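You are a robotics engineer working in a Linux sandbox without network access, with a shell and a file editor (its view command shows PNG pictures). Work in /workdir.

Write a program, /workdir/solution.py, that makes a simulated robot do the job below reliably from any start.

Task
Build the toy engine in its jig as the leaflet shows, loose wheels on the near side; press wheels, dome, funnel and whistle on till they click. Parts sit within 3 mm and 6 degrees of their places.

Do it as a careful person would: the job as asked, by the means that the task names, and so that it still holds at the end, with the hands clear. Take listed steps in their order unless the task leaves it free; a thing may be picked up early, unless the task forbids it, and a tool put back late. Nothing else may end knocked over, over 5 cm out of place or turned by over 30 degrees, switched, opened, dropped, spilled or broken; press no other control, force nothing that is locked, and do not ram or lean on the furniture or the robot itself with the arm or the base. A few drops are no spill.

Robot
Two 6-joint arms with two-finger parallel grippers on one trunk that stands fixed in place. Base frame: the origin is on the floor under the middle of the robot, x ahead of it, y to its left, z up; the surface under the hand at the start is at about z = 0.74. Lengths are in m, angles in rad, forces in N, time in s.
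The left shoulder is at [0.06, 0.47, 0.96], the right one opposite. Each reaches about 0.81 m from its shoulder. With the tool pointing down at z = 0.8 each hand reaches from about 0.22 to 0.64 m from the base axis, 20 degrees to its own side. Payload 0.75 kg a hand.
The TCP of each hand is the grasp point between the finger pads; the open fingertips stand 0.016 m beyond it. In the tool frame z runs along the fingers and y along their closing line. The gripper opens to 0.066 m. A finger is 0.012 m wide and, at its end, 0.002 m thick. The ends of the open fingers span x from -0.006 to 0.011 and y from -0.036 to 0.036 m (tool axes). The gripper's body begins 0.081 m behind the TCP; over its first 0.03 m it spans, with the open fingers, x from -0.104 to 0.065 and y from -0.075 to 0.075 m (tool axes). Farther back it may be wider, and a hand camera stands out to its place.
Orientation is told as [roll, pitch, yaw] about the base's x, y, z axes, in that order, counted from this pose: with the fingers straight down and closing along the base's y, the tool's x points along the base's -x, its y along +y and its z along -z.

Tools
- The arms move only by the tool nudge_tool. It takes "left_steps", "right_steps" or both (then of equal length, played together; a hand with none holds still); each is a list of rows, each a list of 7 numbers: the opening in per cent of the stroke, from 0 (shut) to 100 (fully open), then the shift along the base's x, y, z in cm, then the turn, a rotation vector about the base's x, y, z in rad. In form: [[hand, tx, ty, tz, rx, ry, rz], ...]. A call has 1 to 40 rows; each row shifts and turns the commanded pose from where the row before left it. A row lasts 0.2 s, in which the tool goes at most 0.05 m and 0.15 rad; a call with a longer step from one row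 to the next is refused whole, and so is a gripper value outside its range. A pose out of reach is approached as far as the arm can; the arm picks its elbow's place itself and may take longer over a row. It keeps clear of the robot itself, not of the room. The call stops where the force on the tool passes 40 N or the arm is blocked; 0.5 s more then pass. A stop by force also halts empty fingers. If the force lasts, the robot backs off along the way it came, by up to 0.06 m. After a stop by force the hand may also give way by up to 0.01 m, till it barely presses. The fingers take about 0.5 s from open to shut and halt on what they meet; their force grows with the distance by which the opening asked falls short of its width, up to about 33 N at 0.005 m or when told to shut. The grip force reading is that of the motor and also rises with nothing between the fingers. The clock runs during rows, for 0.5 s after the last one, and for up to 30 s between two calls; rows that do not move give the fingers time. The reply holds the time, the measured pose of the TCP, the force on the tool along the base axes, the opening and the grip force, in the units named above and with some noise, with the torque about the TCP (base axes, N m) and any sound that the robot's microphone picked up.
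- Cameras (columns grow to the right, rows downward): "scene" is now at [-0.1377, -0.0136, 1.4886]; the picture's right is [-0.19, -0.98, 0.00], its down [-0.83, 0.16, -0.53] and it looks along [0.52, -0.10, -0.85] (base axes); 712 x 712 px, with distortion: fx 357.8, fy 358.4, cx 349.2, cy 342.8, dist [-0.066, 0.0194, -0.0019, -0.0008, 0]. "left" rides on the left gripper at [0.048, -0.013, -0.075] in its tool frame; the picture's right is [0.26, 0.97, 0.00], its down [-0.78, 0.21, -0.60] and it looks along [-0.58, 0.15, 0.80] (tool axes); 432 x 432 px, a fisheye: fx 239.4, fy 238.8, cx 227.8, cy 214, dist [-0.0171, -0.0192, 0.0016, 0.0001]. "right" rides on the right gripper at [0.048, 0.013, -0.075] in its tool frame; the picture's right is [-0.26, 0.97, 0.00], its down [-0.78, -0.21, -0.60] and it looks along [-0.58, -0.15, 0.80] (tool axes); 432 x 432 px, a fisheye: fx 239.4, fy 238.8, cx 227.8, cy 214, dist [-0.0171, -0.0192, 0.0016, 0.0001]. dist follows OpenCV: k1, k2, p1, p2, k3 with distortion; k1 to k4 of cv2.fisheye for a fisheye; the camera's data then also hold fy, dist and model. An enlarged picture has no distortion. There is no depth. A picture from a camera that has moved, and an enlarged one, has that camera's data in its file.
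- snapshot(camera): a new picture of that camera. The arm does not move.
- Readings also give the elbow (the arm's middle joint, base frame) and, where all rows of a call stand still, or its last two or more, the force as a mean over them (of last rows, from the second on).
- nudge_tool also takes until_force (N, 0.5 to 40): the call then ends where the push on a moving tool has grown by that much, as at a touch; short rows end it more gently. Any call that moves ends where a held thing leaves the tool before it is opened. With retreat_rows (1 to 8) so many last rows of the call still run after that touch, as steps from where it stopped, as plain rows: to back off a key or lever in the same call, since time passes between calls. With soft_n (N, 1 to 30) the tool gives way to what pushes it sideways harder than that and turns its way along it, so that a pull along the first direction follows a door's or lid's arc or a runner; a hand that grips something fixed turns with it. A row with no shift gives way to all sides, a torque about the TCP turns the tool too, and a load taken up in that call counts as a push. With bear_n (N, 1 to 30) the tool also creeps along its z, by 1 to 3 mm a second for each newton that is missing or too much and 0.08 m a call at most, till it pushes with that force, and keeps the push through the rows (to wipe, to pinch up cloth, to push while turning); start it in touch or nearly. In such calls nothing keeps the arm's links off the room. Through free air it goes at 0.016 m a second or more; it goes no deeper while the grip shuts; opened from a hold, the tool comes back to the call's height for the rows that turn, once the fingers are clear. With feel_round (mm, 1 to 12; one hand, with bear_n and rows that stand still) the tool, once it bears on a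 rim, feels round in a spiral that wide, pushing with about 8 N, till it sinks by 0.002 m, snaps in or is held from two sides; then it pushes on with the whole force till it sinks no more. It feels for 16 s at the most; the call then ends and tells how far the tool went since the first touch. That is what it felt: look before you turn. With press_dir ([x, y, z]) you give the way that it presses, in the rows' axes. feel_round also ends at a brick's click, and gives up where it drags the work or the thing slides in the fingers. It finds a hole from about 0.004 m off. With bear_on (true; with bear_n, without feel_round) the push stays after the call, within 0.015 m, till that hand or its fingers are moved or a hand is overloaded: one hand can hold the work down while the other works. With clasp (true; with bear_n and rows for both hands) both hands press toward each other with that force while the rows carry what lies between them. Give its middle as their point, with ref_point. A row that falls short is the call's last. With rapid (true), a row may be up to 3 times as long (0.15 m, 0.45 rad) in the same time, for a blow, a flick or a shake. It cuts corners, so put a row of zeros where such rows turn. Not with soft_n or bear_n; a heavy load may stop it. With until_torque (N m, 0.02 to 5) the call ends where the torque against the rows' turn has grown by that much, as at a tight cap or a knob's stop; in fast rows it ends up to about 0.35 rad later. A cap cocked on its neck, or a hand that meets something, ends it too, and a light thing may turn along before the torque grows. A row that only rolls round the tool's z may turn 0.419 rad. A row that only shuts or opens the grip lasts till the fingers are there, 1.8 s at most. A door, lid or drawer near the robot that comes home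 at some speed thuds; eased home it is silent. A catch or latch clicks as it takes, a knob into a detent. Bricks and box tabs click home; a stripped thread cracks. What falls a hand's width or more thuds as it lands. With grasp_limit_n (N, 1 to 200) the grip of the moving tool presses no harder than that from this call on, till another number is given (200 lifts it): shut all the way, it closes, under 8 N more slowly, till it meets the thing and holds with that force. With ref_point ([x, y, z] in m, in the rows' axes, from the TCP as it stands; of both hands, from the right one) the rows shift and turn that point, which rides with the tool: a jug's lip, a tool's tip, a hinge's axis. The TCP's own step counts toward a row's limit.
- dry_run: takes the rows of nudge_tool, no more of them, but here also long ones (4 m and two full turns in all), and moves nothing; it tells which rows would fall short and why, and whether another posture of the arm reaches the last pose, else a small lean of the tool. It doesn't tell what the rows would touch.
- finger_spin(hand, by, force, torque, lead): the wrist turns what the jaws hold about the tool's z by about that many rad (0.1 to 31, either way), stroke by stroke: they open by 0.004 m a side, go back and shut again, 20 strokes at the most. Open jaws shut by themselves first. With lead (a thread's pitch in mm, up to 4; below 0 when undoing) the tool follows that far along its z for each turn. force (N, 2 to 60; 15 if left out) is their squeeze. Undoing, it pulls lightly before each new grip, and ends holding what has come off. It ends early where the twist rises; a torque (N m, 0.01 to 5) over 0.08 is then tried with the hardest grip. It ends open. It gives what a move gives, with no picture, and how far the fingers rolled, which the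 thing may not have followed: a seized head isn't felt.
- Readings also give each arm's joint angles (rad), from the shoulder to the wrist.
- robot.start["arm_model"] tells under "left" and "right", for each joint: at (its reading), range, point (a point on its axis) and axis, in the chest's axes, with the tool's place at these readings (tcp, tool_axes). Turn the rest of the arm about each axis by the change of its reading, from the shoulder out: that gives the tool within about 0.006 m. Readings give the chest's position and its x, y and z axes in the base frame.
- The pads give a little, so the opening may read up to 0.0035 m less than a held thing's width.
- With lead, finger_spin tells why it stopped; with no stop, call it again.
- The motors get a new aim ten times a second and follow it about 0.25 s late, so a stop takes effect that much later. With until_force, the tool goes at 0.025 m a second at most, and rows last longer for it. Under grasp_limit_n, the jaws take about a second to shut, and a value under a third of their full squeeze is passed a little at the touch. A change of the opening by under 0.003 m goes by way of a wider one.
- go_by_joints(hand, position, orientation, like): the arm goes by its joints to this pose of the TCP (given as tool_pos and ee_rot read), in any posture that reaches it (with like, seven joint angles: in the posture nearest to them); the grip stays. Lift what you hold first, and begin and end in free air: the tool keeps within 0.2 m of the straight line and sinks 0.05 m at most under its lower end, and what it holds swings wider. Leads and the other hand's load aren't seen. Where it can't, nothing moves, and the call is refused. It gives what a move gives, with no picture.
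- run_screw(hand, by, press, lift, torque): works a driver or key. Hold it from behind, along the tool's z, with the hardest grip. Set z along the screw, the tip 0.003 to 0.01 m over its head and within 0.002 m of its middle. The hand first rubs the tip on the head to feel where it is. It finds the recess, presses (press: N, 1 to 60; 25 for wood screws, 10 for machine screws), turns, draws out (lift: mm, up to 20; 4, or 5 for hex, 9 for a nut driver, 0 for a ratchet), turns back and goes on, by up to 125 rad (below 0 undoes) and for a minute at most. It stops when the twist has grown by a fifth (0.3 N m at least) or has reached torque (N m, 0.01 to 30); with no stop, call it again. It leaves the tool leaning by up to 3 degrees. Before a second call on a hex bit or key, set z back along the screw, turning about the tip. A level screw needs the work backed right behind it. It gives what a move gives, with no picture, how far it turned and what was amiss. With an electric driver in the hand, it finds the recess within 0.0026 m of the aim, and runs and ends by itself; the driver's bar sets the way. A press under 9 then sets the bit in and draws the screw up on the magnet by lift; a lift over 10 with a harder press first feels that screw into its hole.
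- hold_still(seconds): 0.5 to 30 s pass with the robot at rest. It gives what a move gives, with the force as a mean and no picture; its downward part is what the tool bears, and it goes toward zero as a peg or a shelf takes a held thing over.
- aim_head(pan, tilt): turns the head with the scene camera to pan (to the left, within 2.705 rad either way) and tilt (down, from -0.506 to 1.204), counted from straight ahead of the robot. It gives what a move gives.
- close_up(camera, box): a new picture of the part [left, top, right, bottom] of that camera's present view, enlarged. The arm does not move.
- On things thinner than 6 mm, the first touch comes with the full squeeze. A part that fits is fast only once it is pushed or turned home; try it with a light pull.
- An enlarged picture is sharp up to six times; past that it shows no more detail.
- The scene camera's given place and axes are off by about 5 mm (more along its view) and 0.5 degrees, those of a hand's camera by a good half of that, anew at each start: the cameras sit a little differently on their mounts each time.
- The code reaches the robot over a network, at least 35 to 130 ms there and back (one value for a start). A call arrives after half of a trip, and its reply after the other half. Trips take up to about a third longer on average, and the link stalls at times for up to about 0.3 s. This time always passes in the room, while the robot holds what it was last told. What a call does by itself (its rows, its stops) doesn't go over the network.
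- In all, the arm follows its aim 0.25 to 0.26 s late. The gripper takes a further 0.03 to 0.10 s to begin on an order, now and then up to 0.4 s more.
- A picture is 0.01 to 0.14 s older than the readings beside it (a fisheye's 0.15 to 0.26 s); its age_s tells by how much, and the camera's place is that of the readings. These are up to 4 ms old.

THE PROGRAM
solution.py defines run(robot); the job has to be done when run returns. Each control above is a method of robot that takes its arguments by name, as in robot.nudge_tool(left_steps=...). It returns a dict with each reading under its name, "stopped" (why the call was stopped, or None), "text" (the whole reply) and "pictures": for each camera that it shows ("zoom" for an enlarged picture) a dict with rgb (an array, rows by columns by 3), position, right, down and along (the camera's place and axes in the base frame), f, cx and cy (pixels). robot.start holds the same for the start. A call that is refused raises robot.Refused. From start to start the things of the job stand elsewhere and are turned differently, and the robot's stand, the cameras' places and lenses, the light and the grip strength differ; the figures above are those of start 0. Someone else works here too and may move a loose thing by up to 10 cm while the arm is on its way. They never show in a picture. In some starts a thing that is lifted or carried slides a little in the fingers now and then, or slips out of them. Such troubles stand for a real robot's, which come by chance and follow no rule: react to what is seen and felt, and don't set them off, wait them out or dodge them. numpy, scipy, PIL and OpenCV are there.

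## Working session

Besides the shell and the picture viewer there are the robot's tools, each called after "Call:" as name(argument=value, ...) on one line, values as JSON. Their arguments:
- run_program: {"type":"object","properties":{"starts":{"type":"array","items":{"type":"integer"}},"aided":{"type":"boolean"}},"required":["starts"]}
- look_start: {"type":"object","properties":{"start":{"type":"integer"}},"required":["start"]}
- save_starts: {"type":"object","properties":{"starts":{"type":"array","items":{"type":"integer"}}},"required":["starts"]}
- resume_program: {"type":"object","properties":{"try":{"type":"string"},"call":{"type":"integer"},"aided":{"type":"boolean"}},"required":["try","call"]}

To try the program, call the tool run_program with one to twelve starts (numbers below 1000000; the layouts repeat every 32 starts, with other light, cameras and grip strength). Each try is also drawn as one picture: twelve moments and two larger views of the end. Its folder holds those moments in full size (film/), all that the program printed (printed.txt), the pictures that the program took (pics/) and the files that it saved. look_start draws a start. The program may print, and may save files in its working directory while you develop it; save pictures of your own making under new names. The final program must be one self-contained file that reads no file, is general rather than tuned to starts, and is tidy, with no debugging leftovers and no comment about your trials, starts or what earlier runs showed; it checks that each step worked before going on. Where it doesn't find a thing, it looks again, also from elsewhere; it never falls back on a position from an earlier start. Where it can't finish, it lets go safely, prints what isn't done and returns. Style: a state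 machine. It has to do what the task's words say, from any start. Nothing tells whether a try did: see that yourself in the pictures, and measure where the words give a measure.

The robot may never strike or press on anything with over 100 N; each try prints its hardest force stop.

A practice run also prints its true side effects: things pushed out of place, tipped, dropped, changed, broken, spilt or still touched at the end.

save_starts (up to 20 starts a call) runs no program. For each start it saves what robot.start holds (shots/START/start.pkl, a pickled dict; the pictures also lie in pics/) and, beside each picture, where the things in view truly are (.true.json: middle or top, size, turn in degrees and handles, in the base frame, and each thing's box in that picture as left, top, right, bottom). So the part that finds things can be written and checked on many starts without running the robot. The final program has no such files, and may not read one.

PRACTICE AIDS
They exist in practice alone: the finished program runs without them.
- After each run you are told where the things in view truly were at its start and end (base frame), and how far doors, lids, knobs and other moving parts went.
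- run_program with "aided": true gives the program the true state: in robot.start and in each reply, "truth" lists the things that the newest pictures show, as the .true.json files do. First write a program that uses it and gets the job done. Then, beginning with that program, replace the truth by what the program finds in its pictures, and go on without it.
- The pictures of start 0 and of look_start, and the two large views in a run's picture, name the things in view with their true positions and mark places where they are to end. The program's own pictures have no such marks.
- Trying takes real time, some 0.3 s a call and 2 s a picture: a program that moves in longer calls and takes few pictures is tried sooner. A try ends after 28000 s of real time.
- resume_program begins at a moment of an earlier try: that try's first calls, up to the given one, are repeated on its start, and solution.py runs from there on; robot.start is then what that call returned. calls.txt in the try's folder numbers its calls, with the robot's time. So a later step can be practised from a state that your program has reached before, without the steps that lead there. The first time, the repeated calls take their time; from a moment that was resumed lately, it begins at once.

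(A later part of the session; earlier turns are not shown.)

```bash
cd /workdir; for s in 31 40 33 57 8 63 59 32 34 36 39 42; do echo "== $s"; grep -E "MISPLACE|DRAG|TROUBLE|RAKE" runs/060_start$s/o.txt | cut -c1-220 | head -24; done; cat tmp/pt1.txt; grep -h HARD tmp/mc3.txt tmp/mc4.txt | cut -c1-260; grep -c easy tmp/mc3.txt tmp/mc4.txt
```

```text
== 31
 253 TROUBLE the left arm was stopped: stopped in row 6 (left hand): the force on the tool passed its limit at 56 N (the readings are from after the stop); the commanded pose is now the measured one
 254 TROUBLE the left arm was stopped: stopped in row 3 (left hand): the force on the tool passed its limit at 56 N (the readings are from after the stop); the commanded pose is now the measured one
 599 TROUBLE the wheel at +0 mm has missed its axle
 812 TROUBLE the wheel at +52 mm does not show in its place
== 40
 196 PLAN s100 [the axle at +52 mm] buffer beam at [461. -10.] right lean 32 cost 11.0 DRAG [ 45. -66.] 46s
 196 DRAG call 100 real 233
 246   DRAGGED True buffer beam touch [  6. -17.  10.] stroke [ 45. -66.] hand [ 45. -65.  -1.] [('fer beam', [0.458, -0.01, 0.75], 0, -178.0)] [('fer beam', [0.464, -0.014, 0.75], 0, -177.0)]
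 264 PLAN s132 [the axle at +52 mm] buffer beam at [468. -12.] right lean 16 cost 8.2 DRAG [ 54. -10.] 22s
 264 DRAG call 132 real 319
 302   DRAGGED True buffer beam touch [ 5.  0. 10.] stroke [ 54. -10.] hand [ 54. -11.  -0.] [('fer beam', [0.464, -0.014, 0.75], 0, -177.0)] [('fer beam', [0.48, -0.014, 0.748], 90, 1.0)]
 320 PLAN s161 [the axle at +52 mm] buffer beam at [462.   5.] left lean 40 cost 6.4 DRAG [66. 45.] 52s
 320 DRAG call 161 real 423
 353   DRAGGED False buffer beam touch [17. -0. 10.] stroke [66. 45.] hand [ 23. -19.  -2.] [('fer beam', [0.48, -0.014, 0.748], 90, 1.0)] [('fer beam', [0.48, -0.014, 0.748], 90, 1.0)]
 353 PLAN s166 [the axle at +52 mm] buffer beam at [485. -13.] left lean 40 cost 4.5 DRAG [ -1. 105.] 25s
 353 DRAG call 166 real 464
 373 TROUBLE something holds the left hand up
 382 PLAN s185 [the axle at +52 mm] buffer beam at [484. -12.] right lean 24 cost 4.9 DRAG [ 92. -91.] 8s
 382 DRAG call 185 real 508
 419   DRAGGED True buffer beam touch [6. 0. 8.] stroke [ 92. -91.] hand [ 92. -92.  -0.] [('fer beam', [0.48, -0.014, 0.748], 90, 1.0)] [('fer beam', [0.486, -0.022, 0.75], 180, -2.0)]
 463 TROUBLE something holds the right hand up
 495 TROUBLE something holds the right hand up
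 528 TROUBLE something holds the right hand up
 560 TROUBLE the right arm was stopped: stopped in row 4 (right hand): the force on the tool passed its limit at 40 N (the readings are from after the stop); the commanded pose is now the measured one
 591 TROUBLE something holds the right hand up
 592 TROUBLE the right arm was stopped: stopped in row 2 (right hand): the force on the tool passed its limit at 40 N (the readings are from after the stop); the commanded pose is now the measured one
 623 TROUBLE the right arm was stopped: stopped in row 4 (right hand): the force on the tool passed its limit at 42 N (the readings are from after the stop); the commanded pose is now the measured one
 701 TROUBLE something holds the left hand up
== 33
 230 PLAN s113 [the axle at +52 mm] buffer beam at [590.  44.] left lean 48 cost 5.9 DRAG [ 28. 127.] 4s
 230 DRAG call 113 real 239
 260   DRAGGED True buffer beam touch [ 0. 17. 10.] stroke [ 28. 127.] hand [ 27. 127.   1.] [('fer beam', [0.588, 0.051, 0.75], 0, 180.0)] [('fer beam', [0.588, 0.051, 0.75], 0, 180.0)]
 297 PLAN s150 [the axle at +52 mm] buffer beam at [589.  43.] left lean 48 cost 6.4 DRAG [ 28. 127.] 3s
 297 DRAG call 150 real 306
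 330   DRAGGED True buffer beam touch [-4. 18. 10.] stroke [ 28. 127.] hand [ 28. 128.   0.] [('fer beam', [0.588, 0.051, 0.75], 0, 180.0)] [('fer beam', [0.588, 0.051, 0.75], 0, 180.0)]
 365 PLAN s187 [the axle at +52 mm] footplate at [419. -52.] right lean 45>65 w 58.0 cost 1.5+4.1 RAKE buffer beam [17. 78.] 28s
 415 RAKE call 206 real 429
1352 MISPLACE [-5. -0. -0.]
1361 TROUBLE the keeper has slid too far in the fingers
2024 TROUBLE the cab at +78 mm does not go in
== 57
 168 PLAN s81 [the axle at +52 mm] roof at [575. -16.] right lean 32 cost 6.1 DRAG [ 21. -51.] 27s
 168 DRAG call 81 real 189
 207   DRAGGED True roof touch [7. 0. 5.] stroke [ 21. -51.] hand [ 20. -50.  -0.] [('cab roof', [0.572, -0.021, 0.745], 0, -47.0)] [('cab roof', [0.584, -0.051, 0.745], 0, -47.0)]
 395 TROUBLE the axle is not where it was
 998 TROUBLE the wheel at +0 mm does not go home
== 8
 192 PLAN s98 [the axle at +52 mm] buffer beam at [461. -16.] right lean 32 cost 11.1 DRAG [ 44. -67.] 43s
 192 DRAG call 98 real 231
 244   DRAGGED True buffer beam touch [  5. -17.  10.] stroke [ 44. -67.] hand [ 44. -65.  -0.] [('fer beam', [0.458, -0.01, 0.75], 0, -178.0)] [('fer beam', [0.46, -0.018, 0.75], 0, 177.0)]
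 261 PLAN s133 [the axle at +52 mm] buffer beam at [465. -20.] right lean 32 cost 10.7 DRAG [ 58. -88.] 15s
 261 DRAG call 133 real 310
 296   DRAGGED True buffer beam touch [ 6. -0.  8.] stroke [ 58. -88.] hand [ 55. -88.   2.] [('fer beam', [0.46, -0.018, 0.75], 0, 177.0)] [('fer beam', [0.459, -0.022, 0.75], 0, 177.0)]
 316 PLAN s162 [the axle at +52 mm] footplate at [316. -93.] right lean 24>46 w 58.0 cost 0.3+8.8 RAKE buffer beam [ 21. 103.] 63s
 357 PLAN s167 [the axle at +52 mm] footplate at [316. -93.] right lean 24>46 w 58.0 cost 0.3+9.6 RAKE buffer beam [ 21. 103.] 52s
 385 PLAN s171 [the axle at +52 mm] footplate at [316. -93.] right lean 30>60 w 58.0 cost 0.4+9.5 RAKE buffer beam [  20. -103.] 28s
 409 PLAN s176 [the axle at +52 mm] footplate at [316. -93.] right lean 30>60 w 58.0 cost 0.4+9.4 RAKE buffer beam [  20. -103.] 37s
 436 PLAN s181 [the axle at +52 mm] footplate at [316. -93.] right lean 30>60 w 58.0 cost 0.4+9.6 RAKE buffer beam [  20. -103.] 40s
 466 PLAN s186 [the axle at +52 mm] footplate at [316. -93.] right lean 24>46 w 58.0 cost 0.3+9.4 RAKE buffer beam [ 21. 103.] 33s
 492 PLAN s191 [the axle at +52 mm] footplate at [316. -93.] right lean 30>60 w 58.0 cost 0.4+9.5 RAKE buffer beam [  20. -103.] 40s
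 524 PLAN s196 [the axle at +52 mm] footplate at [316. -93.] right lean 30>60 w 58.0 cost 0.4+9.6 RAKE buffer beam [  20. -103.] 36s
 550 PLAN s201 [the axle at +52 mm] footplate at [316. -93.] right lean 30>60 w 58.0 cost 0.4+9.4 RAKE buffer beam [  20. -103.] 29s
 573 PLAN s206 [the axle at +52 mm] footplate at [316. -93.] right lean 30>60 w 58.0 cost 0.4+9.5 RAKE buffer beam [  20. -103.] 33s
 600 PLAN s211 [the axle at +52 mm] footplate at [316. -93.] right lean 24>46 w 58.0 cost 0.3+9.3 RAKE buffer beam [ 21. 103.] 25s
 622 PLAN s216 [the axle at +52 mm] footplate at [316. -93.] right lean 30>60 w 58.0 cost 0.4+9.5 RAKE buffer beam [  20. -103.] 25s
 645 PLAN s221 [the axle at +52 mm] footplate at [316. -93.] right lean 30>60 w 58.0 cost 0.4+9.5 RAKE buffer beam [  20. -103.] 23s
 667 PLAN s226 [the axle at +52 mm] footplate at [316. -93.] right lean 30>60 w 58.0 cost 0.4+9.3 RAKE buffer beam [  20. -103.] 24s
 689 PLAN s231 [the axle at +52 mm] footplate at [316. -93.] right lean 30>60 w 58.0 cost 0.4+9.4 RAKE buffer beam [  20. -103.] 25s
 712 PLAN s236 [the axle at +52 mm] footplate at [316. -93.] right lean 30>60 w 58.0 cost 0.4+9.7 RAKE buffer beam [  20. -103.] 34s
 741 PLAN s241 [the axle at +52 mm] footplate at [316. -93.] right lean 30>60 w 58.0 cost 0.4+9.2 RAKE buffer beam [  20. -103.] 28s
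 766 PLAN s246 [the axle at +52 mm] footplate at [316. -93.] right lean 30>60 w 58.0 cost 0.4+9.3 RAKE buffer beam [  20. -103.] 33s
== 63
== 59
 160 PLAN s81 [the axle at +52 mm] roof at [573. -20.] right lean 32 cost 5.2 DRAG [ 30. -46.] 7s
 160 DRAG call 81 real 162
 194   DRAGGED True roof touch [7. 0. 5.] stroke [ 30. -46.] hand [ 30. -44.   1.] [('cab roof', [0.569, -0.024, 0.745], 0, 173.0)] [('cab roof', [0.583, -0.044, 0.745], 0, 172.0)]
 274 PLAN s146 [the axle at +52 mm] keeper at [535. -10.] right lean 48 cost 5.5 DRAG [ 58. -88.] 21s
 274 DRAG call 146 real 293
 321   DRAGGED True keeper touch [-0.  0.  9.] stroke [ 58. -88.] hand [ 58. -86.  -0.] [('t keeper', [0.532, -0.013, 0.749], 0, -74.0)] [('t keeper', [0.532, -0.012, 0.749], 0, -74.0)]
 335 PLAN s180 [the axle at +52 mm] keeper at [536.  -7.] right lean 48 cost 4.5 DRAG [ 40. -97.] 15s
 335 DRAG call 180 real 362
 372   DRAGGED True keeper touch [-0.  0.  9.] stroke [ 40. -97.] hand [ 39. -98.  -1.] [('t keeper', [0.532, -0.012, 0.749], 0, -74.0)] [('t keeper', [0.532, -0.012, 0.749], 0, -74.0)]
 399 PLAN s211 [the axle at +52 mm] footplate at [ 295. -276.] right lean 36>54 w 58.0 cost 0.8+3.6 RAKE keeper [40. 97.] 58s
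 454 RAKE call 228 real 517
 668 TROUBLE the axle at +0 mm does not show in its place
1412 MISPLACE [-5. -0. -0.]
1490 TROUBLE the keeper at -52 mm does not go home
1530 TROUBLE the keeper at -52 mm does not go home
1706 TROUBLE the keeper at -52 mm does not go home
1760 PLAN s1256 [the keeper at -52 mm] keeper at [200. 576.] left lean 32 cost 3.1 DRAG [ 31. 152.] 6s
1760 DRAG call 1256 real 1823
1775 TROUBLE the keeper is not where it was
1811 TROUBLE the keeper is not where it was
1962 TROUBLE there is no way to fit the keeper at -52 mm
2114 TROUBLE the keeper at -52 mm does not go home
2294 TROUBLE there is no way to fit the keeper at -52 mm
2319 PLAN s1556 [the keeper at -52 mm] keeper at [212. 514.] left lean 40 cost 3.0 DRAG [80. -0.] 3s
== 32
 426 TROUBLE the left arm was stopped: stopped in row 1 (left hand): the held thing left the tool; the commanded pose is now the measured one
 826 TROUBLE the right arm was stopped: stopped in row 6 (right hand): the held thing left the tool; the commanded pose is now the measured one
1289 MISPLACE [5. 0. 0.]
== 34
== 36
 978 TROUBLE the keeper at +52 mm does not go in
1150 MISPLACE [-5. -0. -0.]
== 39
 932 MISPLACE [5. 0. 0.]
1122 TROUBLE the left arm was stopped: stopped in row 4 (left hand): the held thing left the tool; the commanded pose is now the measured one
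== 42
1197 MISPLACE [-5. -0. -0.]
1233 TROUBLE the keeper at -52 mm does not show in its place
1438 TROUBLE there is no way to fit the keeper at -52 mm
1474 TROUBLE the keeper is not where it was
1507 TROUBLE the keeper is not where it was
1531 PLAN s1217 [the keeper at -52 mm] keeper at [207. 262.] left lean 16 cost 1.6 DRAG [80. -0.] 6s
1531 DRAG call 1217 real 1577
1543 TROUBLE the keeper is not where it was
1721 TROUBLE there is no way to fit the keeper at -52 mm
1900 TROUBLE there is no way to fit the keeper at -52 mm
2080 TROUBLE there is no way to fit the keeper at -52 mm
2259 TROUBLE there is no way to fit the keeper at -52 mm
2439 TROUBLE there is no way to fit the keeper at -52 mm
{'axle': 48, 'wheel': 32, 'keeper': 126, 'buffer beam': 84, 'footplate': 131, 'boiler': 283, 'smokebox': 84, 'cab': 64, 'roof': 32, 'dome': 32, 'funnel': 54, 'whistle': 32} 1.3s
1 [ 0.53 -0.01] 11s rel 5 ahead 1 clear 0 whe l43>43 3.7+1.1 AHEAD; buf l48 7.9 DRAG [ 28. 127.] 3s
0 [ 0.48 -0.2 ] 9s rel 3 ahead 1 clear 0 foo r34>34 1.4+0.8 AHEAD; whe r36>65 0.6+4.2
2 [0.43 0.05] 9s rel 2 ahead 0 clear 1 foo r12>12 1.6+0.7 CLEAR
3 [ 0.53 -0.05] 19s rel 5 ahead 0 clear 0 foo r45>65 1.2+4.3 RAKE buffer beam [   0. -130.] dip 70 13s; cab r54>54 2.4+3.8
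4 [ 0.44 -0.15] 8s rel 3 ahead 0 clear 0 whe r36>54 0.8+4.3
5 [0.43 0.04] 8s rel 1 ahead 0 clear 1 foo l0>0 0.2+0.0 CLEAR
6 [ 0.49 -0.01] 13s rel 2 ahead 1 clear 0 boi r45>45 3.6+2.2 AHEAD; buf r48 3.7 DRAG [ -0. -55.] 5s; whe l36>54 0.7+4.3; kee l45>45 1.6+4.5
7 [0.47 0.1 ] 10s rel 2 ahead 0 clear 1 whe l36>54 0.6+3.7; dom l12>12 0.1+0.1 CLEAR
9 [ 0.44 -0.09] 12s rel 4 ahead 0 clear 1 fun r0>0 0.0+0.0 CLEAR; whe r36>54 0.7+3.6
10 [ 0.48 -0.09] 28s rel 3 ahead 1 clear 0 foo r30>60 0.4+7.7 RAKE boiler [-54. -11.] dip 90 6s; buf l47>47 4.1+3.3 AHEAD; whe r36>54 0.7+3.6
11 [0.44 0.05] 32s rel 1 ahead 0 clear 0 
12 [0.49 0.  ] 44s rel 3 ahead 1 clear 0 foo r45>45 1.2+2.2 RAKE dome [46. 30.] dip 90 33s; dom l36>36 1.1+0.8 AHEAD; whe l36>54 0.6+3.7
25 [0.48 0.  ] 26s rel 2 ahead 2 clear 2 roo r32 6.6 DRAG [ 21. -51.] 12s; roo r30>30 1.0+0.5 AHEAD; buf l20>20 3.1+0.9 AHEAD; whi l12>12 0.1+0.1 CLEAR; foo r12>12 0.1+0.2 CLEAR
27 [0.48 0.  ] 24s rel 2 ahead 2 clear 1 roo r32 6.1 DRAG [ 21. -51.] 7s; roo r30>30 0.8+0.6 AHEAD; kee l29>29 1.1+0.5 AHEAD 8s; smo r0>0 0.0+0.0 CLEAR
28 [ 0.43 -0.09] 13s rel 3 ahead 0 clear 1 foo r0>0 0.0+0.0 CLEAR; whe r36>54 0.7+3.7
29 [ 0.42 -0.05] 12s rel 3 ahead 0 clear 0 
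30 [ 0.49 -0.1 ] 13s rel 5 ahead 1 clear 0 fun r24>24 0.6+0.3 AHEAD; whe r45>45 4.0+1.1 REL; whe r36>54 0.7+3.7
HARD 27 [0.48 0.  ] footplate [-226. -237.] 55s roo r32 6.1 DRAG [ 21. -51.] 19s
HARD 27 [0.48 0.  ] footplate [-249. -230.] 61s foo r16 0.1 DRAG [51. 21.] 19s; roo r32 6.1 DRAG [ 21. -51.] 9s
HARD 22 [ 0.43 -0.05] footplate [-183.  -29.] 23s 
HARD 1 [ 0.53 -0.01] roof [ 267. -481.] 27s roo r48 4.9 DRAG [-31. -45.] 2s; buf l48 7.9 DRAG [ 28. 127.] 5s
HARD 0 [ 0.47 -0.19] footplate [169. 102.] 49s 
HARD 16 [ 0.52 -0.09] keeper [180. 184.] 70s foo r54>29 1.8+4.2 RAKE boiler [15. 79.] dip 25 23s
HARD 11 [0.44 0.05] boiler [ 277. -203.] 22s foo r45>65 1.6+7.5 RAKE boiler [-74. -74.] dip 70 7s
HARD 4 [ 0.44 -0.15] buffer beam [199.  70.] 16s 
HARD 26 [ 0.47 -0.04] axle [318. 316.] 11s 
HARD 11 [0.44 0.05] dome [109. -60.] 11s 
HARD 10 [ 0.48 -0.1 ] boiler [219. -52.] 13s 
HARD 16 [ 0.52 -0.09] boiler [164. -30.] 22s 
HARD 12 [0.49 0.  ] keeper [147.  55.] 37s foo r24>66 0.5+2.5 RAKE dome [11. 54.] dip 90 13s
HARD 16 [ 0.52 -0.09] funnel [ 70. -50.] 24s foo r45>37 1.5+2.8 RAKE boiler [15. 79.] dip 8 8s
HARD 11 [0.44 0.05] boiler [ 228. -175.] 37s foo r24>66 0.5+9.4 RAKE boiler [-44. -66.] dip 90 21s
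HARD 30 [ 0.49 -0.1 ] footplate [-245.   -2.] 25s 
HARD 1 [ 0.53 -0.01] wheel [114.  12.] 90s foo l54>46 2.8+3.4 RAKE wheel [  19. -103.] dip 8 18s; buf l48 7.9 DRAG [ 28. 127.] 10s
HARD 29 [ 0.42 -0.05] buffer beam [73. 63.] 8s 
HARD 6 [ 0.49 -0.01] boiler [157.  43.] 26s buf r48 3.7 DRAG [ -0. -55.] 11s
HARD 13 [ 0.43 -0.05] keeper [148.  58.] 10s 
HARD 16 [ 0.52 -0.09] boiler [104.  -5.] 8s 
HARD 12 [0.49 0.  ] dome [ 45. -20.] 73s foo l36>54 1.3+7.8 RAKE dome [ 44. -67.] dip 90 60s
HARD 25 [0.48 0.  ] buffer beam [160.  50.] 14s roo r32 6.6 DRAG [ 21. -51.] 7s
HARD 29 [ 0.42 -0.05] buffer beam [54. 74.] 24s 
HARD 14 [ 0.49 -0.11] buffer beam [ 83. -12.] 12s 
HARD 30 [ 0.49 -0.1 ] funnel [87. 81.] 11s 
HARD 14 [ 0.49 -0.11] wheel [ 90. 100.] 15s 
HARD 4 [ 0.44 -0.15] keeper [72. 83.] 10s 
HARD 30 [ 0.49 -0.1 ] funnel [89. 99.] 14s 
HARD 8 [ 0.43 -0.05] footplate [-75. -10.] 13s 
HARD 19 [ 0.47 -0.06] keeper [136.  64.] 17s 
HARD 7 [0.48 0.1 ] boiler [ 82. -30.] 16s 
HARD 21 [ 0.43 -0.04] buffer beam [50.  5.] 9s 
HARD 12 [0.49 0.  ] dome [121.  46.] 16s 
HARD 12 [0.49 0.  ] dome [109.  72.] 20s 
HARD 17 [ 0.42 -0.14] axle [296. 239.] 13s 
HARD 22 [ 0.43 -0.05] keeper [66. 69.] 26s 
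HARD 21 [ 0.43 -0.04] keeper [237.  86.] 9s 
HARD 14 [ 0.49 -0.11] wheel [168.  72.] 20s whe r56 6.9 DRAG [ -0. -80.] 8s
HARD 17 [ 0.42 -0.14] axle [321. 282.] 20s 
HARD 9 [ 0.44 -0.09] footplate [-210.   28.] 54s foo r8 0.1 DRAG [55. -0.] 35s
HARD 24 [ 0.48 -0.1 ] roof [99. 75.] 29s roo r32 3.9 DRAG [ 31. -45.] 16s
HARD 11 [0.44 0.05] dome [112. -60.] 12s 
HARD 15 [ 0.48 -0.  ] whistle [127. -48.] 12s 
HARD 16 [ 0.52 -0.09] boiler [177.  87.] 20s foo r45>65 2.6+12.5 RAKE boiler [ -85. -130.] dip 70 6s
HARD 6 [ 0.49 -0.01] keeper [235. 130.] 16s buf r48 3.7 DRAG [ -0. -55.] 7s
HARD 2 [0.43 0.05] buffer beam [52. 38.] 9s 
HARD 1 [ 0.53 -0.01] buffer beam [119. -13.] 38s foo r45>65 1.5+3.1 RAKE buffer beam [ -62. -142.] dip 70 7s
HARD 20 [0.43 0.05] roof [68. 30.] 9s 
HARD 14 [ 0.49 -0.11] wheel [185.  47.] 16s whe r48 4.6 DRAG [-29.  -6.] 3s
HARD 12 [0.49 0.  ] dome [147.  -6.] 20s foo r45>65 1.2+2.3 RAKE dome [-31. -74.] dip 70 10s
HARD 27 [0.48 0.  ] footplate [-239. -304.] 29s roo r32 6.1 DRAG [ 21. -51.] 9s
HARD 6 [ 0.49 -0.01] boiler [197.  21.] 45s foo l45>65 2.7+17.2 RAKE boiler [-44.  67.] dip 70 8s; buf r48 3.7 DRAG [ -0. -55.] 7s
HARD 1 [ 0.53 -0.01] roof [ 277. -472.] 31s foo r45>65 1.2+2.7 RAKE roof [-51. -20.] dip 70 9s; buf l48 7.9 DRAG [ 28. 127.] 7s
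HARD 27 [0.48 0.  ] keeper [172.  96.] 17s roo r32 6.1 DRAG [ 21. -51.] 6s
HARD 12 [0.49 0.  ] boiler [177. -72.] 46s foo r45>65 1.5+7.8 RAKE boiler [-45. -66.] dip 70 20s; foo r45>45 1.2+2.2 RAKE dome [46. 30.] dip 90 18s
HARD 15 [ 0.48 -0.  ] cab [132. -77.] 12s 
HARD 13 [ 0.43 -0.05] whistle [ 44. -56.] 23s 
HARD 7 [0.48 0.1 ] boiler [104. -72.] 28s 
HARD 4 [ 0.44 -0.15] keeper [188. 143.] 21s 
HARD 6 [ 0.49 -0.01] boiler [187. -96.] 50s foo r30>60 0.5+9.6 RAKE boiler [-74. -30.] dip 90 8s; buf r48 3.7 DRAG [ -0. -55.] 7s
HARD 15 [ 0.48 -0.  ] cab [127.  -7.] 22s 
HARD 15 [ 0.48 -0.  ] cab [108.   3.] 12s 
HARD 10 [ 0.48 -0.1 ] buffer beam [ 77. 113.] 26s buf l40 0.9 DRAG [51. 21.] 7s
HARD 20 [0.43 0.05] keeper [346. 325.] 18s 
HARD 4 [ 0.44 -0.15] boiler [ 314. -298.] 11s 
HARD 30 [ 0.49 -0.1 ] footplate [-245.  -32.] 40s foo r8 0.1 DRAG [ 31. -46.] 22s
HARD 6 [ 0.49 -0.01] buffer beam [58. 54.] 13s 
HARD 30 [ 0.49 -0.1 ] wheel [122.  99.] 10s 
HARD 16 [ 0.52 -0.09] keeper [198. 197.] 50s foo r54>29 1.8+4.2 RAKE boiler [15. 79.] dip 25 7s; foo l45>65 1.5+2.9 RAKE keeper [-79.  15.] dip 70
HARD 4 [ 0.44 -0.15] footplate [-193.   45.] 17s 
HARD 1 [ 0.53 -0.01] axle [81. -7.] 15s buf l48 7.9 DRAG [ 28. 127.] 5s
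HARD 11 [0.44 0.05] cab [168. -20.] 9s 
HARD 15 [ 0.48 -0.  ] cab [148. -36.] 10s 
HARD 25 [0.48 0.  ] roof [187. -53.] 28s foo r24>66 1.8+7.8 RAKE roof [-39. -39.] dip 90 15s
HARD 15 [ 0.48 -0.  ] dome [196. -77.] 19s foo r24>66 0.3+5.3 RAKE dome [-30. -46.] dip 90 9s
HARD 30 [ 0.49 -0.1 ] funnel [109.  77.] 10s 
HARD 15 [ 0.48 -0.  ] cab [157. -60.] 10s 
HARD 12 [0.49 0.  ] dome [140. -13.] 21s foo r24>66 0.3+3.1 RAKE dome [-45. -66.] dip 90 13s
HARD 24 [ 0.48 -0.1 ] boiler [186. -10.] 18s foo r45>65 1.3+8.7 RAKE boiler [-39. -97.] dip 70 8s
HARD 0 [ 0.47 -0.19] axle [291. 313.] 31s foo l45>65 2.0+4.5 RAKE axle [-78.  15.] dip 70 5s
HARD 6 [ 0.49 -0.01] boiler [ 177. -103.] 13s buf r48 3.7 DRAG [ -0. -55.] 6s
HARD 6 [ 0.49 -0.01] buffer beam [101.  68.] 9s 
HARD 7 [0.47 0.1 ] boiler [ 98. -52.] 10s 
HARD 25 [0.48 0.  ] roof [ 83. -94.] 11s 
HARD 4 [ 0.44 -0.15] buffer beam [197.  91.] 11s 
HARD 0 [ 0.48 -0.2 ] footplate [79. 26.] 16s 
HARD 31 [ 0.44 -0.04] buffer beam [218. -15.] 13s 
HARD 19 [ 0.47 -0.06] keeper [170.  26.] 17s 
HARD 30 [ 0.49 -0.1 ] funnel [86. 86.] 22s 
HARD 19 [ 0.47 -0.06] keeper [99. 85.] 48s 
HARD 26 [ 0.47 -0.04] boiler [140.  39.] 12s 
HARD 11 [0.44 0.05] boiler [ 265. -228.] 14s foo r24>66 0.5+8.3 RAKE boiler [-80.   0.] dip 90
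HARD 5 [0.43 0.04] roof [79. 15.] 14s 
HARD 30 [ 0.49 -0.1 ] wheel [96. 65.] 13s 
HARD 3 [ 0.53 -0.05] cab [ 266. -235.] 31s foo r45>65 1.8+9.5 RAKE cab [-74. -31.] dip 70; foo r45>65 1.2+4.3 RAKE buffer beam [   0. -130.] dip 70 18s
HARD 6 [ 0.49 -0.01] buffer beam [ 66. -59.] 12s 
HARD 3 [ 0.53 -0.05] buffer beam [87. 58.] 57s foo l45>65 1.4+3.3 RAKE buffer beam [-21. 103.] dip 70 14s
HARD 15 [ 0.48 -0.  ] cab [166. -54.] 20s 
HARD 5 [0.43 0.04] roof [ 88. -42.] 12s 
HARD 3 [ 0.53 -0.05] buffer beam [ 64. -71.] 18s buf r40 1.1 DRAG [ 31. -74.] 12s
HARD 19 [ 0.47 -0.06] keeper [121.  88.] 35s 
HARD 3 [ 0.53 -0.05] axle [152.  39.] 69s foo l45>65 2.5+6.8 RAKE axle [-44.  66.] dip 70 21s; foo r45>65 1.2+4.3 RAKE buffer beam [   0. -130.] dip 70 22s
HARD 3 [ 0.53 -0.05] buffer beam [129. -59.] 45s buf r40 2.5 DRAG [ 16. -78.] 18s
HARD 13 [ 0.43 -0.05] keeper [163.  24.] 43s 
HARD 3 [ 0.53 -0.05] axle [182.  60.] 54s foo l45>65 2.5+7.5 RAKE axle [-74.  74.] dip 70 18s; foo r45>65 1.2+4.3 RAKE buffer beam [   0. -130.] dip 70 24s
HARD 11 [0.44 0.05] boiler [ 257. -160.] 26s foo r45>65 1.7+8.0 RAKE boiler [-103.  -20.] dip 70 4s
HARD 16 [ 0.52 -0.09] boiler [179. 103.] 38s foo r45>65 4.1+15.1 RAKE boiler [ -85. -130.] dip 70 8s
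HARD 23 [ 0.44 -0.1 ] keeper [250. 142.] 25s foo l45>65 1.8+3.1 RAKE keeper [-78.  16.] dip 70 8s
HARD 10 [ 0.48 -0.1 ] boiler [199.  51.] 74s foo r45>65 2.7+11.7 RAKE boiler [-74. -31.] dip 70 25s
HARD 25 [0.48 0.  ] roof [ 69. -75.] 38s roo r32 1.1 DRAG [54. 10.] 12s
HARD 6 [ 0.49 -0.01] boiler [197. -74.] 55s foo r45>65 1.6+12.2 RAKE boiler [-41. -97.] dip 70 16s; buf r48 3.7 DRAG [ -0. -55.] 9s
HARD 25 [0.48 0.  ] roof [182. -25.] 77s foo r45>65 1.6+3.9 RAKE roof [-31. -74.] dip 70 31s
HARD 11 [0.44 0.05] footplate [-190. -142.] 33s 
HARD 15 [ 0.48 -0.  ] cab [136.   1.] 9s 
HARD 8 [ 0.43 -0.05] buffer beam [ 79. 112.] 9s 
HARD 19 [ 0.47 -0.06] keeper [173.   2.] 20s 
HARD 13 [ 0.43 -0.05] whistle [ 41. -57.] 11s 
HARD 6 [ 0.49 -0.01] keeper [269. 160.] 19s buf r48 3.7 DRAG [ -0. -55.] 5s; foo l54>56 2.4+2.6 RAKE keeper [-103.   21.] dip 70
HARD 16 [ 0.52 -0.09] boiler [96. 14.] 14s 
HARD 6 [ 0.49 -0.01] boiler [139. -73.] 11s buf r48 3.7 DRAG [ -0. -55.] 5s
HARD 10 [ 0.48 -0.1 ] buffer beam [95. 40.] 14s 
HARD 15 [ 0.48 -0.  ] dome [139. -53.] 15s 
HARD 16 [ 0.52 -0.09] keeper [155. 145.] 37s foo r45>37 1.1+1.4 RAKE boiler [15. 79.] dip 8 4s
HARD 20 [0.43 0.05] keeper [327. 354.] 12s 
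HARD 27 [0.48 0.  ] roof [116.  33.] 18s 
HARD 16 [ 0.52 -0.09] buffer beam [159. 228.] 18s foo r54>29 1.8+4.2 RAKE boiler [15. 79.] dip 25 6s
HARD 16 [ 0.52 -0.09] buffer beam [162. 263.] 33s foo r54>29 1.8+4.2 RAKE boiler [15. 79.] dip 25 13s
HARD 10 [ 0.48 -0.1 ] buffer beam [220. 131.] 37s foo l45>65 1.3+4.8 RAKE buffer beam [-44.  66.] dip 70 11s
HARD 0 [ 0.47 -0.19] footplate [209. -18.] 16s foo r32 0.5 DRAG [-74. -31.] 2s
HARD 19 [ 0.47 -0.06] keeper [ 54. -77.] 29s 
HARD 6 [ 0.49 -0.01] buffer beam [53. 42.] 19s buf l40 2.3 DRAG [16. 78.] 7s
HARD 1 [ 0.53 -0.01] buffer beam [84. -4.] 87s foo r45>65 1.5+3.0 RAKE buffer beam [-17. -78.] dip 70 17s
HARD 23 [ 0.44 -0.1 ] wheel [ 66. 131.] 17s 
HARD 11 [0.44 0.05] boiler [ 237. -262.] 11s 
HARD 3 [ 0.53 -0.05] buffer beam [130. -56.] 8s 
HARD 30 [ 0.49 -0.1 ] wheel [92. 73.] 10s 
HARD 23 [ 0.44 -0.1 ] buffer beam [-44. -34.] 10s 
HARD 20 [0.43 0.05] roof [ 70. -91.] 15s 
HARD 25 [0.48 0.  ] buffer beam [177.  85.] 15s roo r32 6.6 DRAG [ 21. -51.] 6s
HARD 10 [ 0.48 -0.1 ] buffer beam [188. 152.] 17s buf l48 3.2 DRAG [-55.   0.] 3s
HARD 3 [ 0.53 -0.05] wheel [ 61. 154.] 31s foo r45>65 1.2+4.3 RAKE buffer beam [   0. -130.] dip 70 14s
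HARD 3 [ 0.53 -0.05] axle [188. 128.] 29s foo l45>65 1.4+4.3 RAKE axle [-39.  39.] dip 70 8s; foo r45>65 1.2+4.3 RAKE buffer beam [   0. -130.] dip 70 13s
HARD 24 [ 0.48 -0.1 ] roof [142.  64.] 8s 
HARD 17 [ 0.42 -0.14] axle [284. 205.] 49s foo l45>65 1.4+3.5 RAKE axle [-54.  11.] dip 70 12s
HARD 6 [ 0.49 -0.01] keeper [285. 233.] 19s buf r48 3.7 DRAG [ -0. -55.] 7s; kee l56 7.0 DRAG [-66.  45.] 1s
HARD 23 [ 0.44 -0.1 ] keeper [219. 129.] 32s kee l48 6.9 DRAG [-54.  11.] 8s
HARD 11 [0.44 0.05] boiler [ 261. -181.] 15s foo r45>65 1.8+9.7 RAKE boiler [-58. -87.] dip 70 6s
HARD 10 [ 0.48 -0.1 ] boiler [215. -34.] 20s foo r45>65 2.7+9.0 RAKE boiler [-58. -87.] dip 70 7s
HARD 26 [ 0.47 -0.04] axle [317. 304.] 18s 
HARD 31 [ 0.43 -0.06] buffer beam [158.  48.] 39s 
HARD 13 [ 0.43 -0.05] keeper [154.  33.] 12s 
HARD 1 [ 0.53 -0.01] axle [117. -12.] 16s buf l48 7.9 DRAG [ 28. 127.] 4s
HARD 6 [ 0.49 -0.01] keeper [255. 157.] 37s buf r48 3.7 DRAG [ -0. -55.] 9s; foo l45>65 1.6+2.9 RAKE keeper [-56.  57.] dip 70 7s
HARD 27 [0.48 0.  ] keeper [134.  31.] 30s roo r32 6.1 DRAG [ 21. -51.] 18s
HARD 6 [ 0.49 -0.01] boiler [ 195. -100.] 46s foo r45>65 1.2+10.1 RAKE boiler [-41. -97.] dip 70 9s; buf r48 3.7 DRAG [ -0. -55.] 15s
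HARD 21 [ 0.43 -0.04] footplate [-187.  -36.] 17s 
HARD 3 [ 0.53 -0.05] cab [ 245. -327.] 32s foo r45>65 1.2+4.3 RAKE buffer beam [   0. -130.] dip 70 18s
HARD 16 [ 0.52 -0.09] smokebox [ 278. -414.] 21s foo r54>29 1.8+4.2 RAKE boiler [15. 79.] dip 25 8s; foo r45>65 1.0+4.0 RAKE smokebox [-51.  21.] dip 70
HARD 25 [0.48 0.  ] roof [154.  -2.] 54s foo r45>65 1.2+2.8 RAKE roof [-21. -51.] dip 70 14s
HARD 27 [0.48 0.  ] roof [123. -70.] 13s 
HARD 13 [ 0.43 -0.05] keeper [182.  62.] 11s 
HARD 10 [ 0.48 -0.1 ] buffer beam [89. 62.] 10s 
HARD 19 [ 0.47 -0.06] keeper [95. 82.] 13s 
HARD 11 [0.44 0.05] dome [112. -44.] 9s 
HARD 9 [ 0.44 -0.09] footplate [-213.  -30.] 32s foo r8 0.1 DRAG [51. 21.] 21s
HARD 8 [ 0.43 -0.05] wheel [52. 40.] 20s 
HARD 12 [0.49 0.  ] keeper [134.  46.] 28s foo r24>66 0.5+2.5 RAKE dome [11. 54.] dip 90 17s
HARD 3 [ 0.53 -0.05] buffer beam [83. 86.] 23s buf l48 1.6 DRAG [-0. 80.] 4s
HARD 27 [0.48 0.  ] roof [170. -34.] 17s roo r48 6.3 DRAG [-17. -25.] 3s
tmp/mc3.txt:1518
tmp/mc4.txt:2153
```

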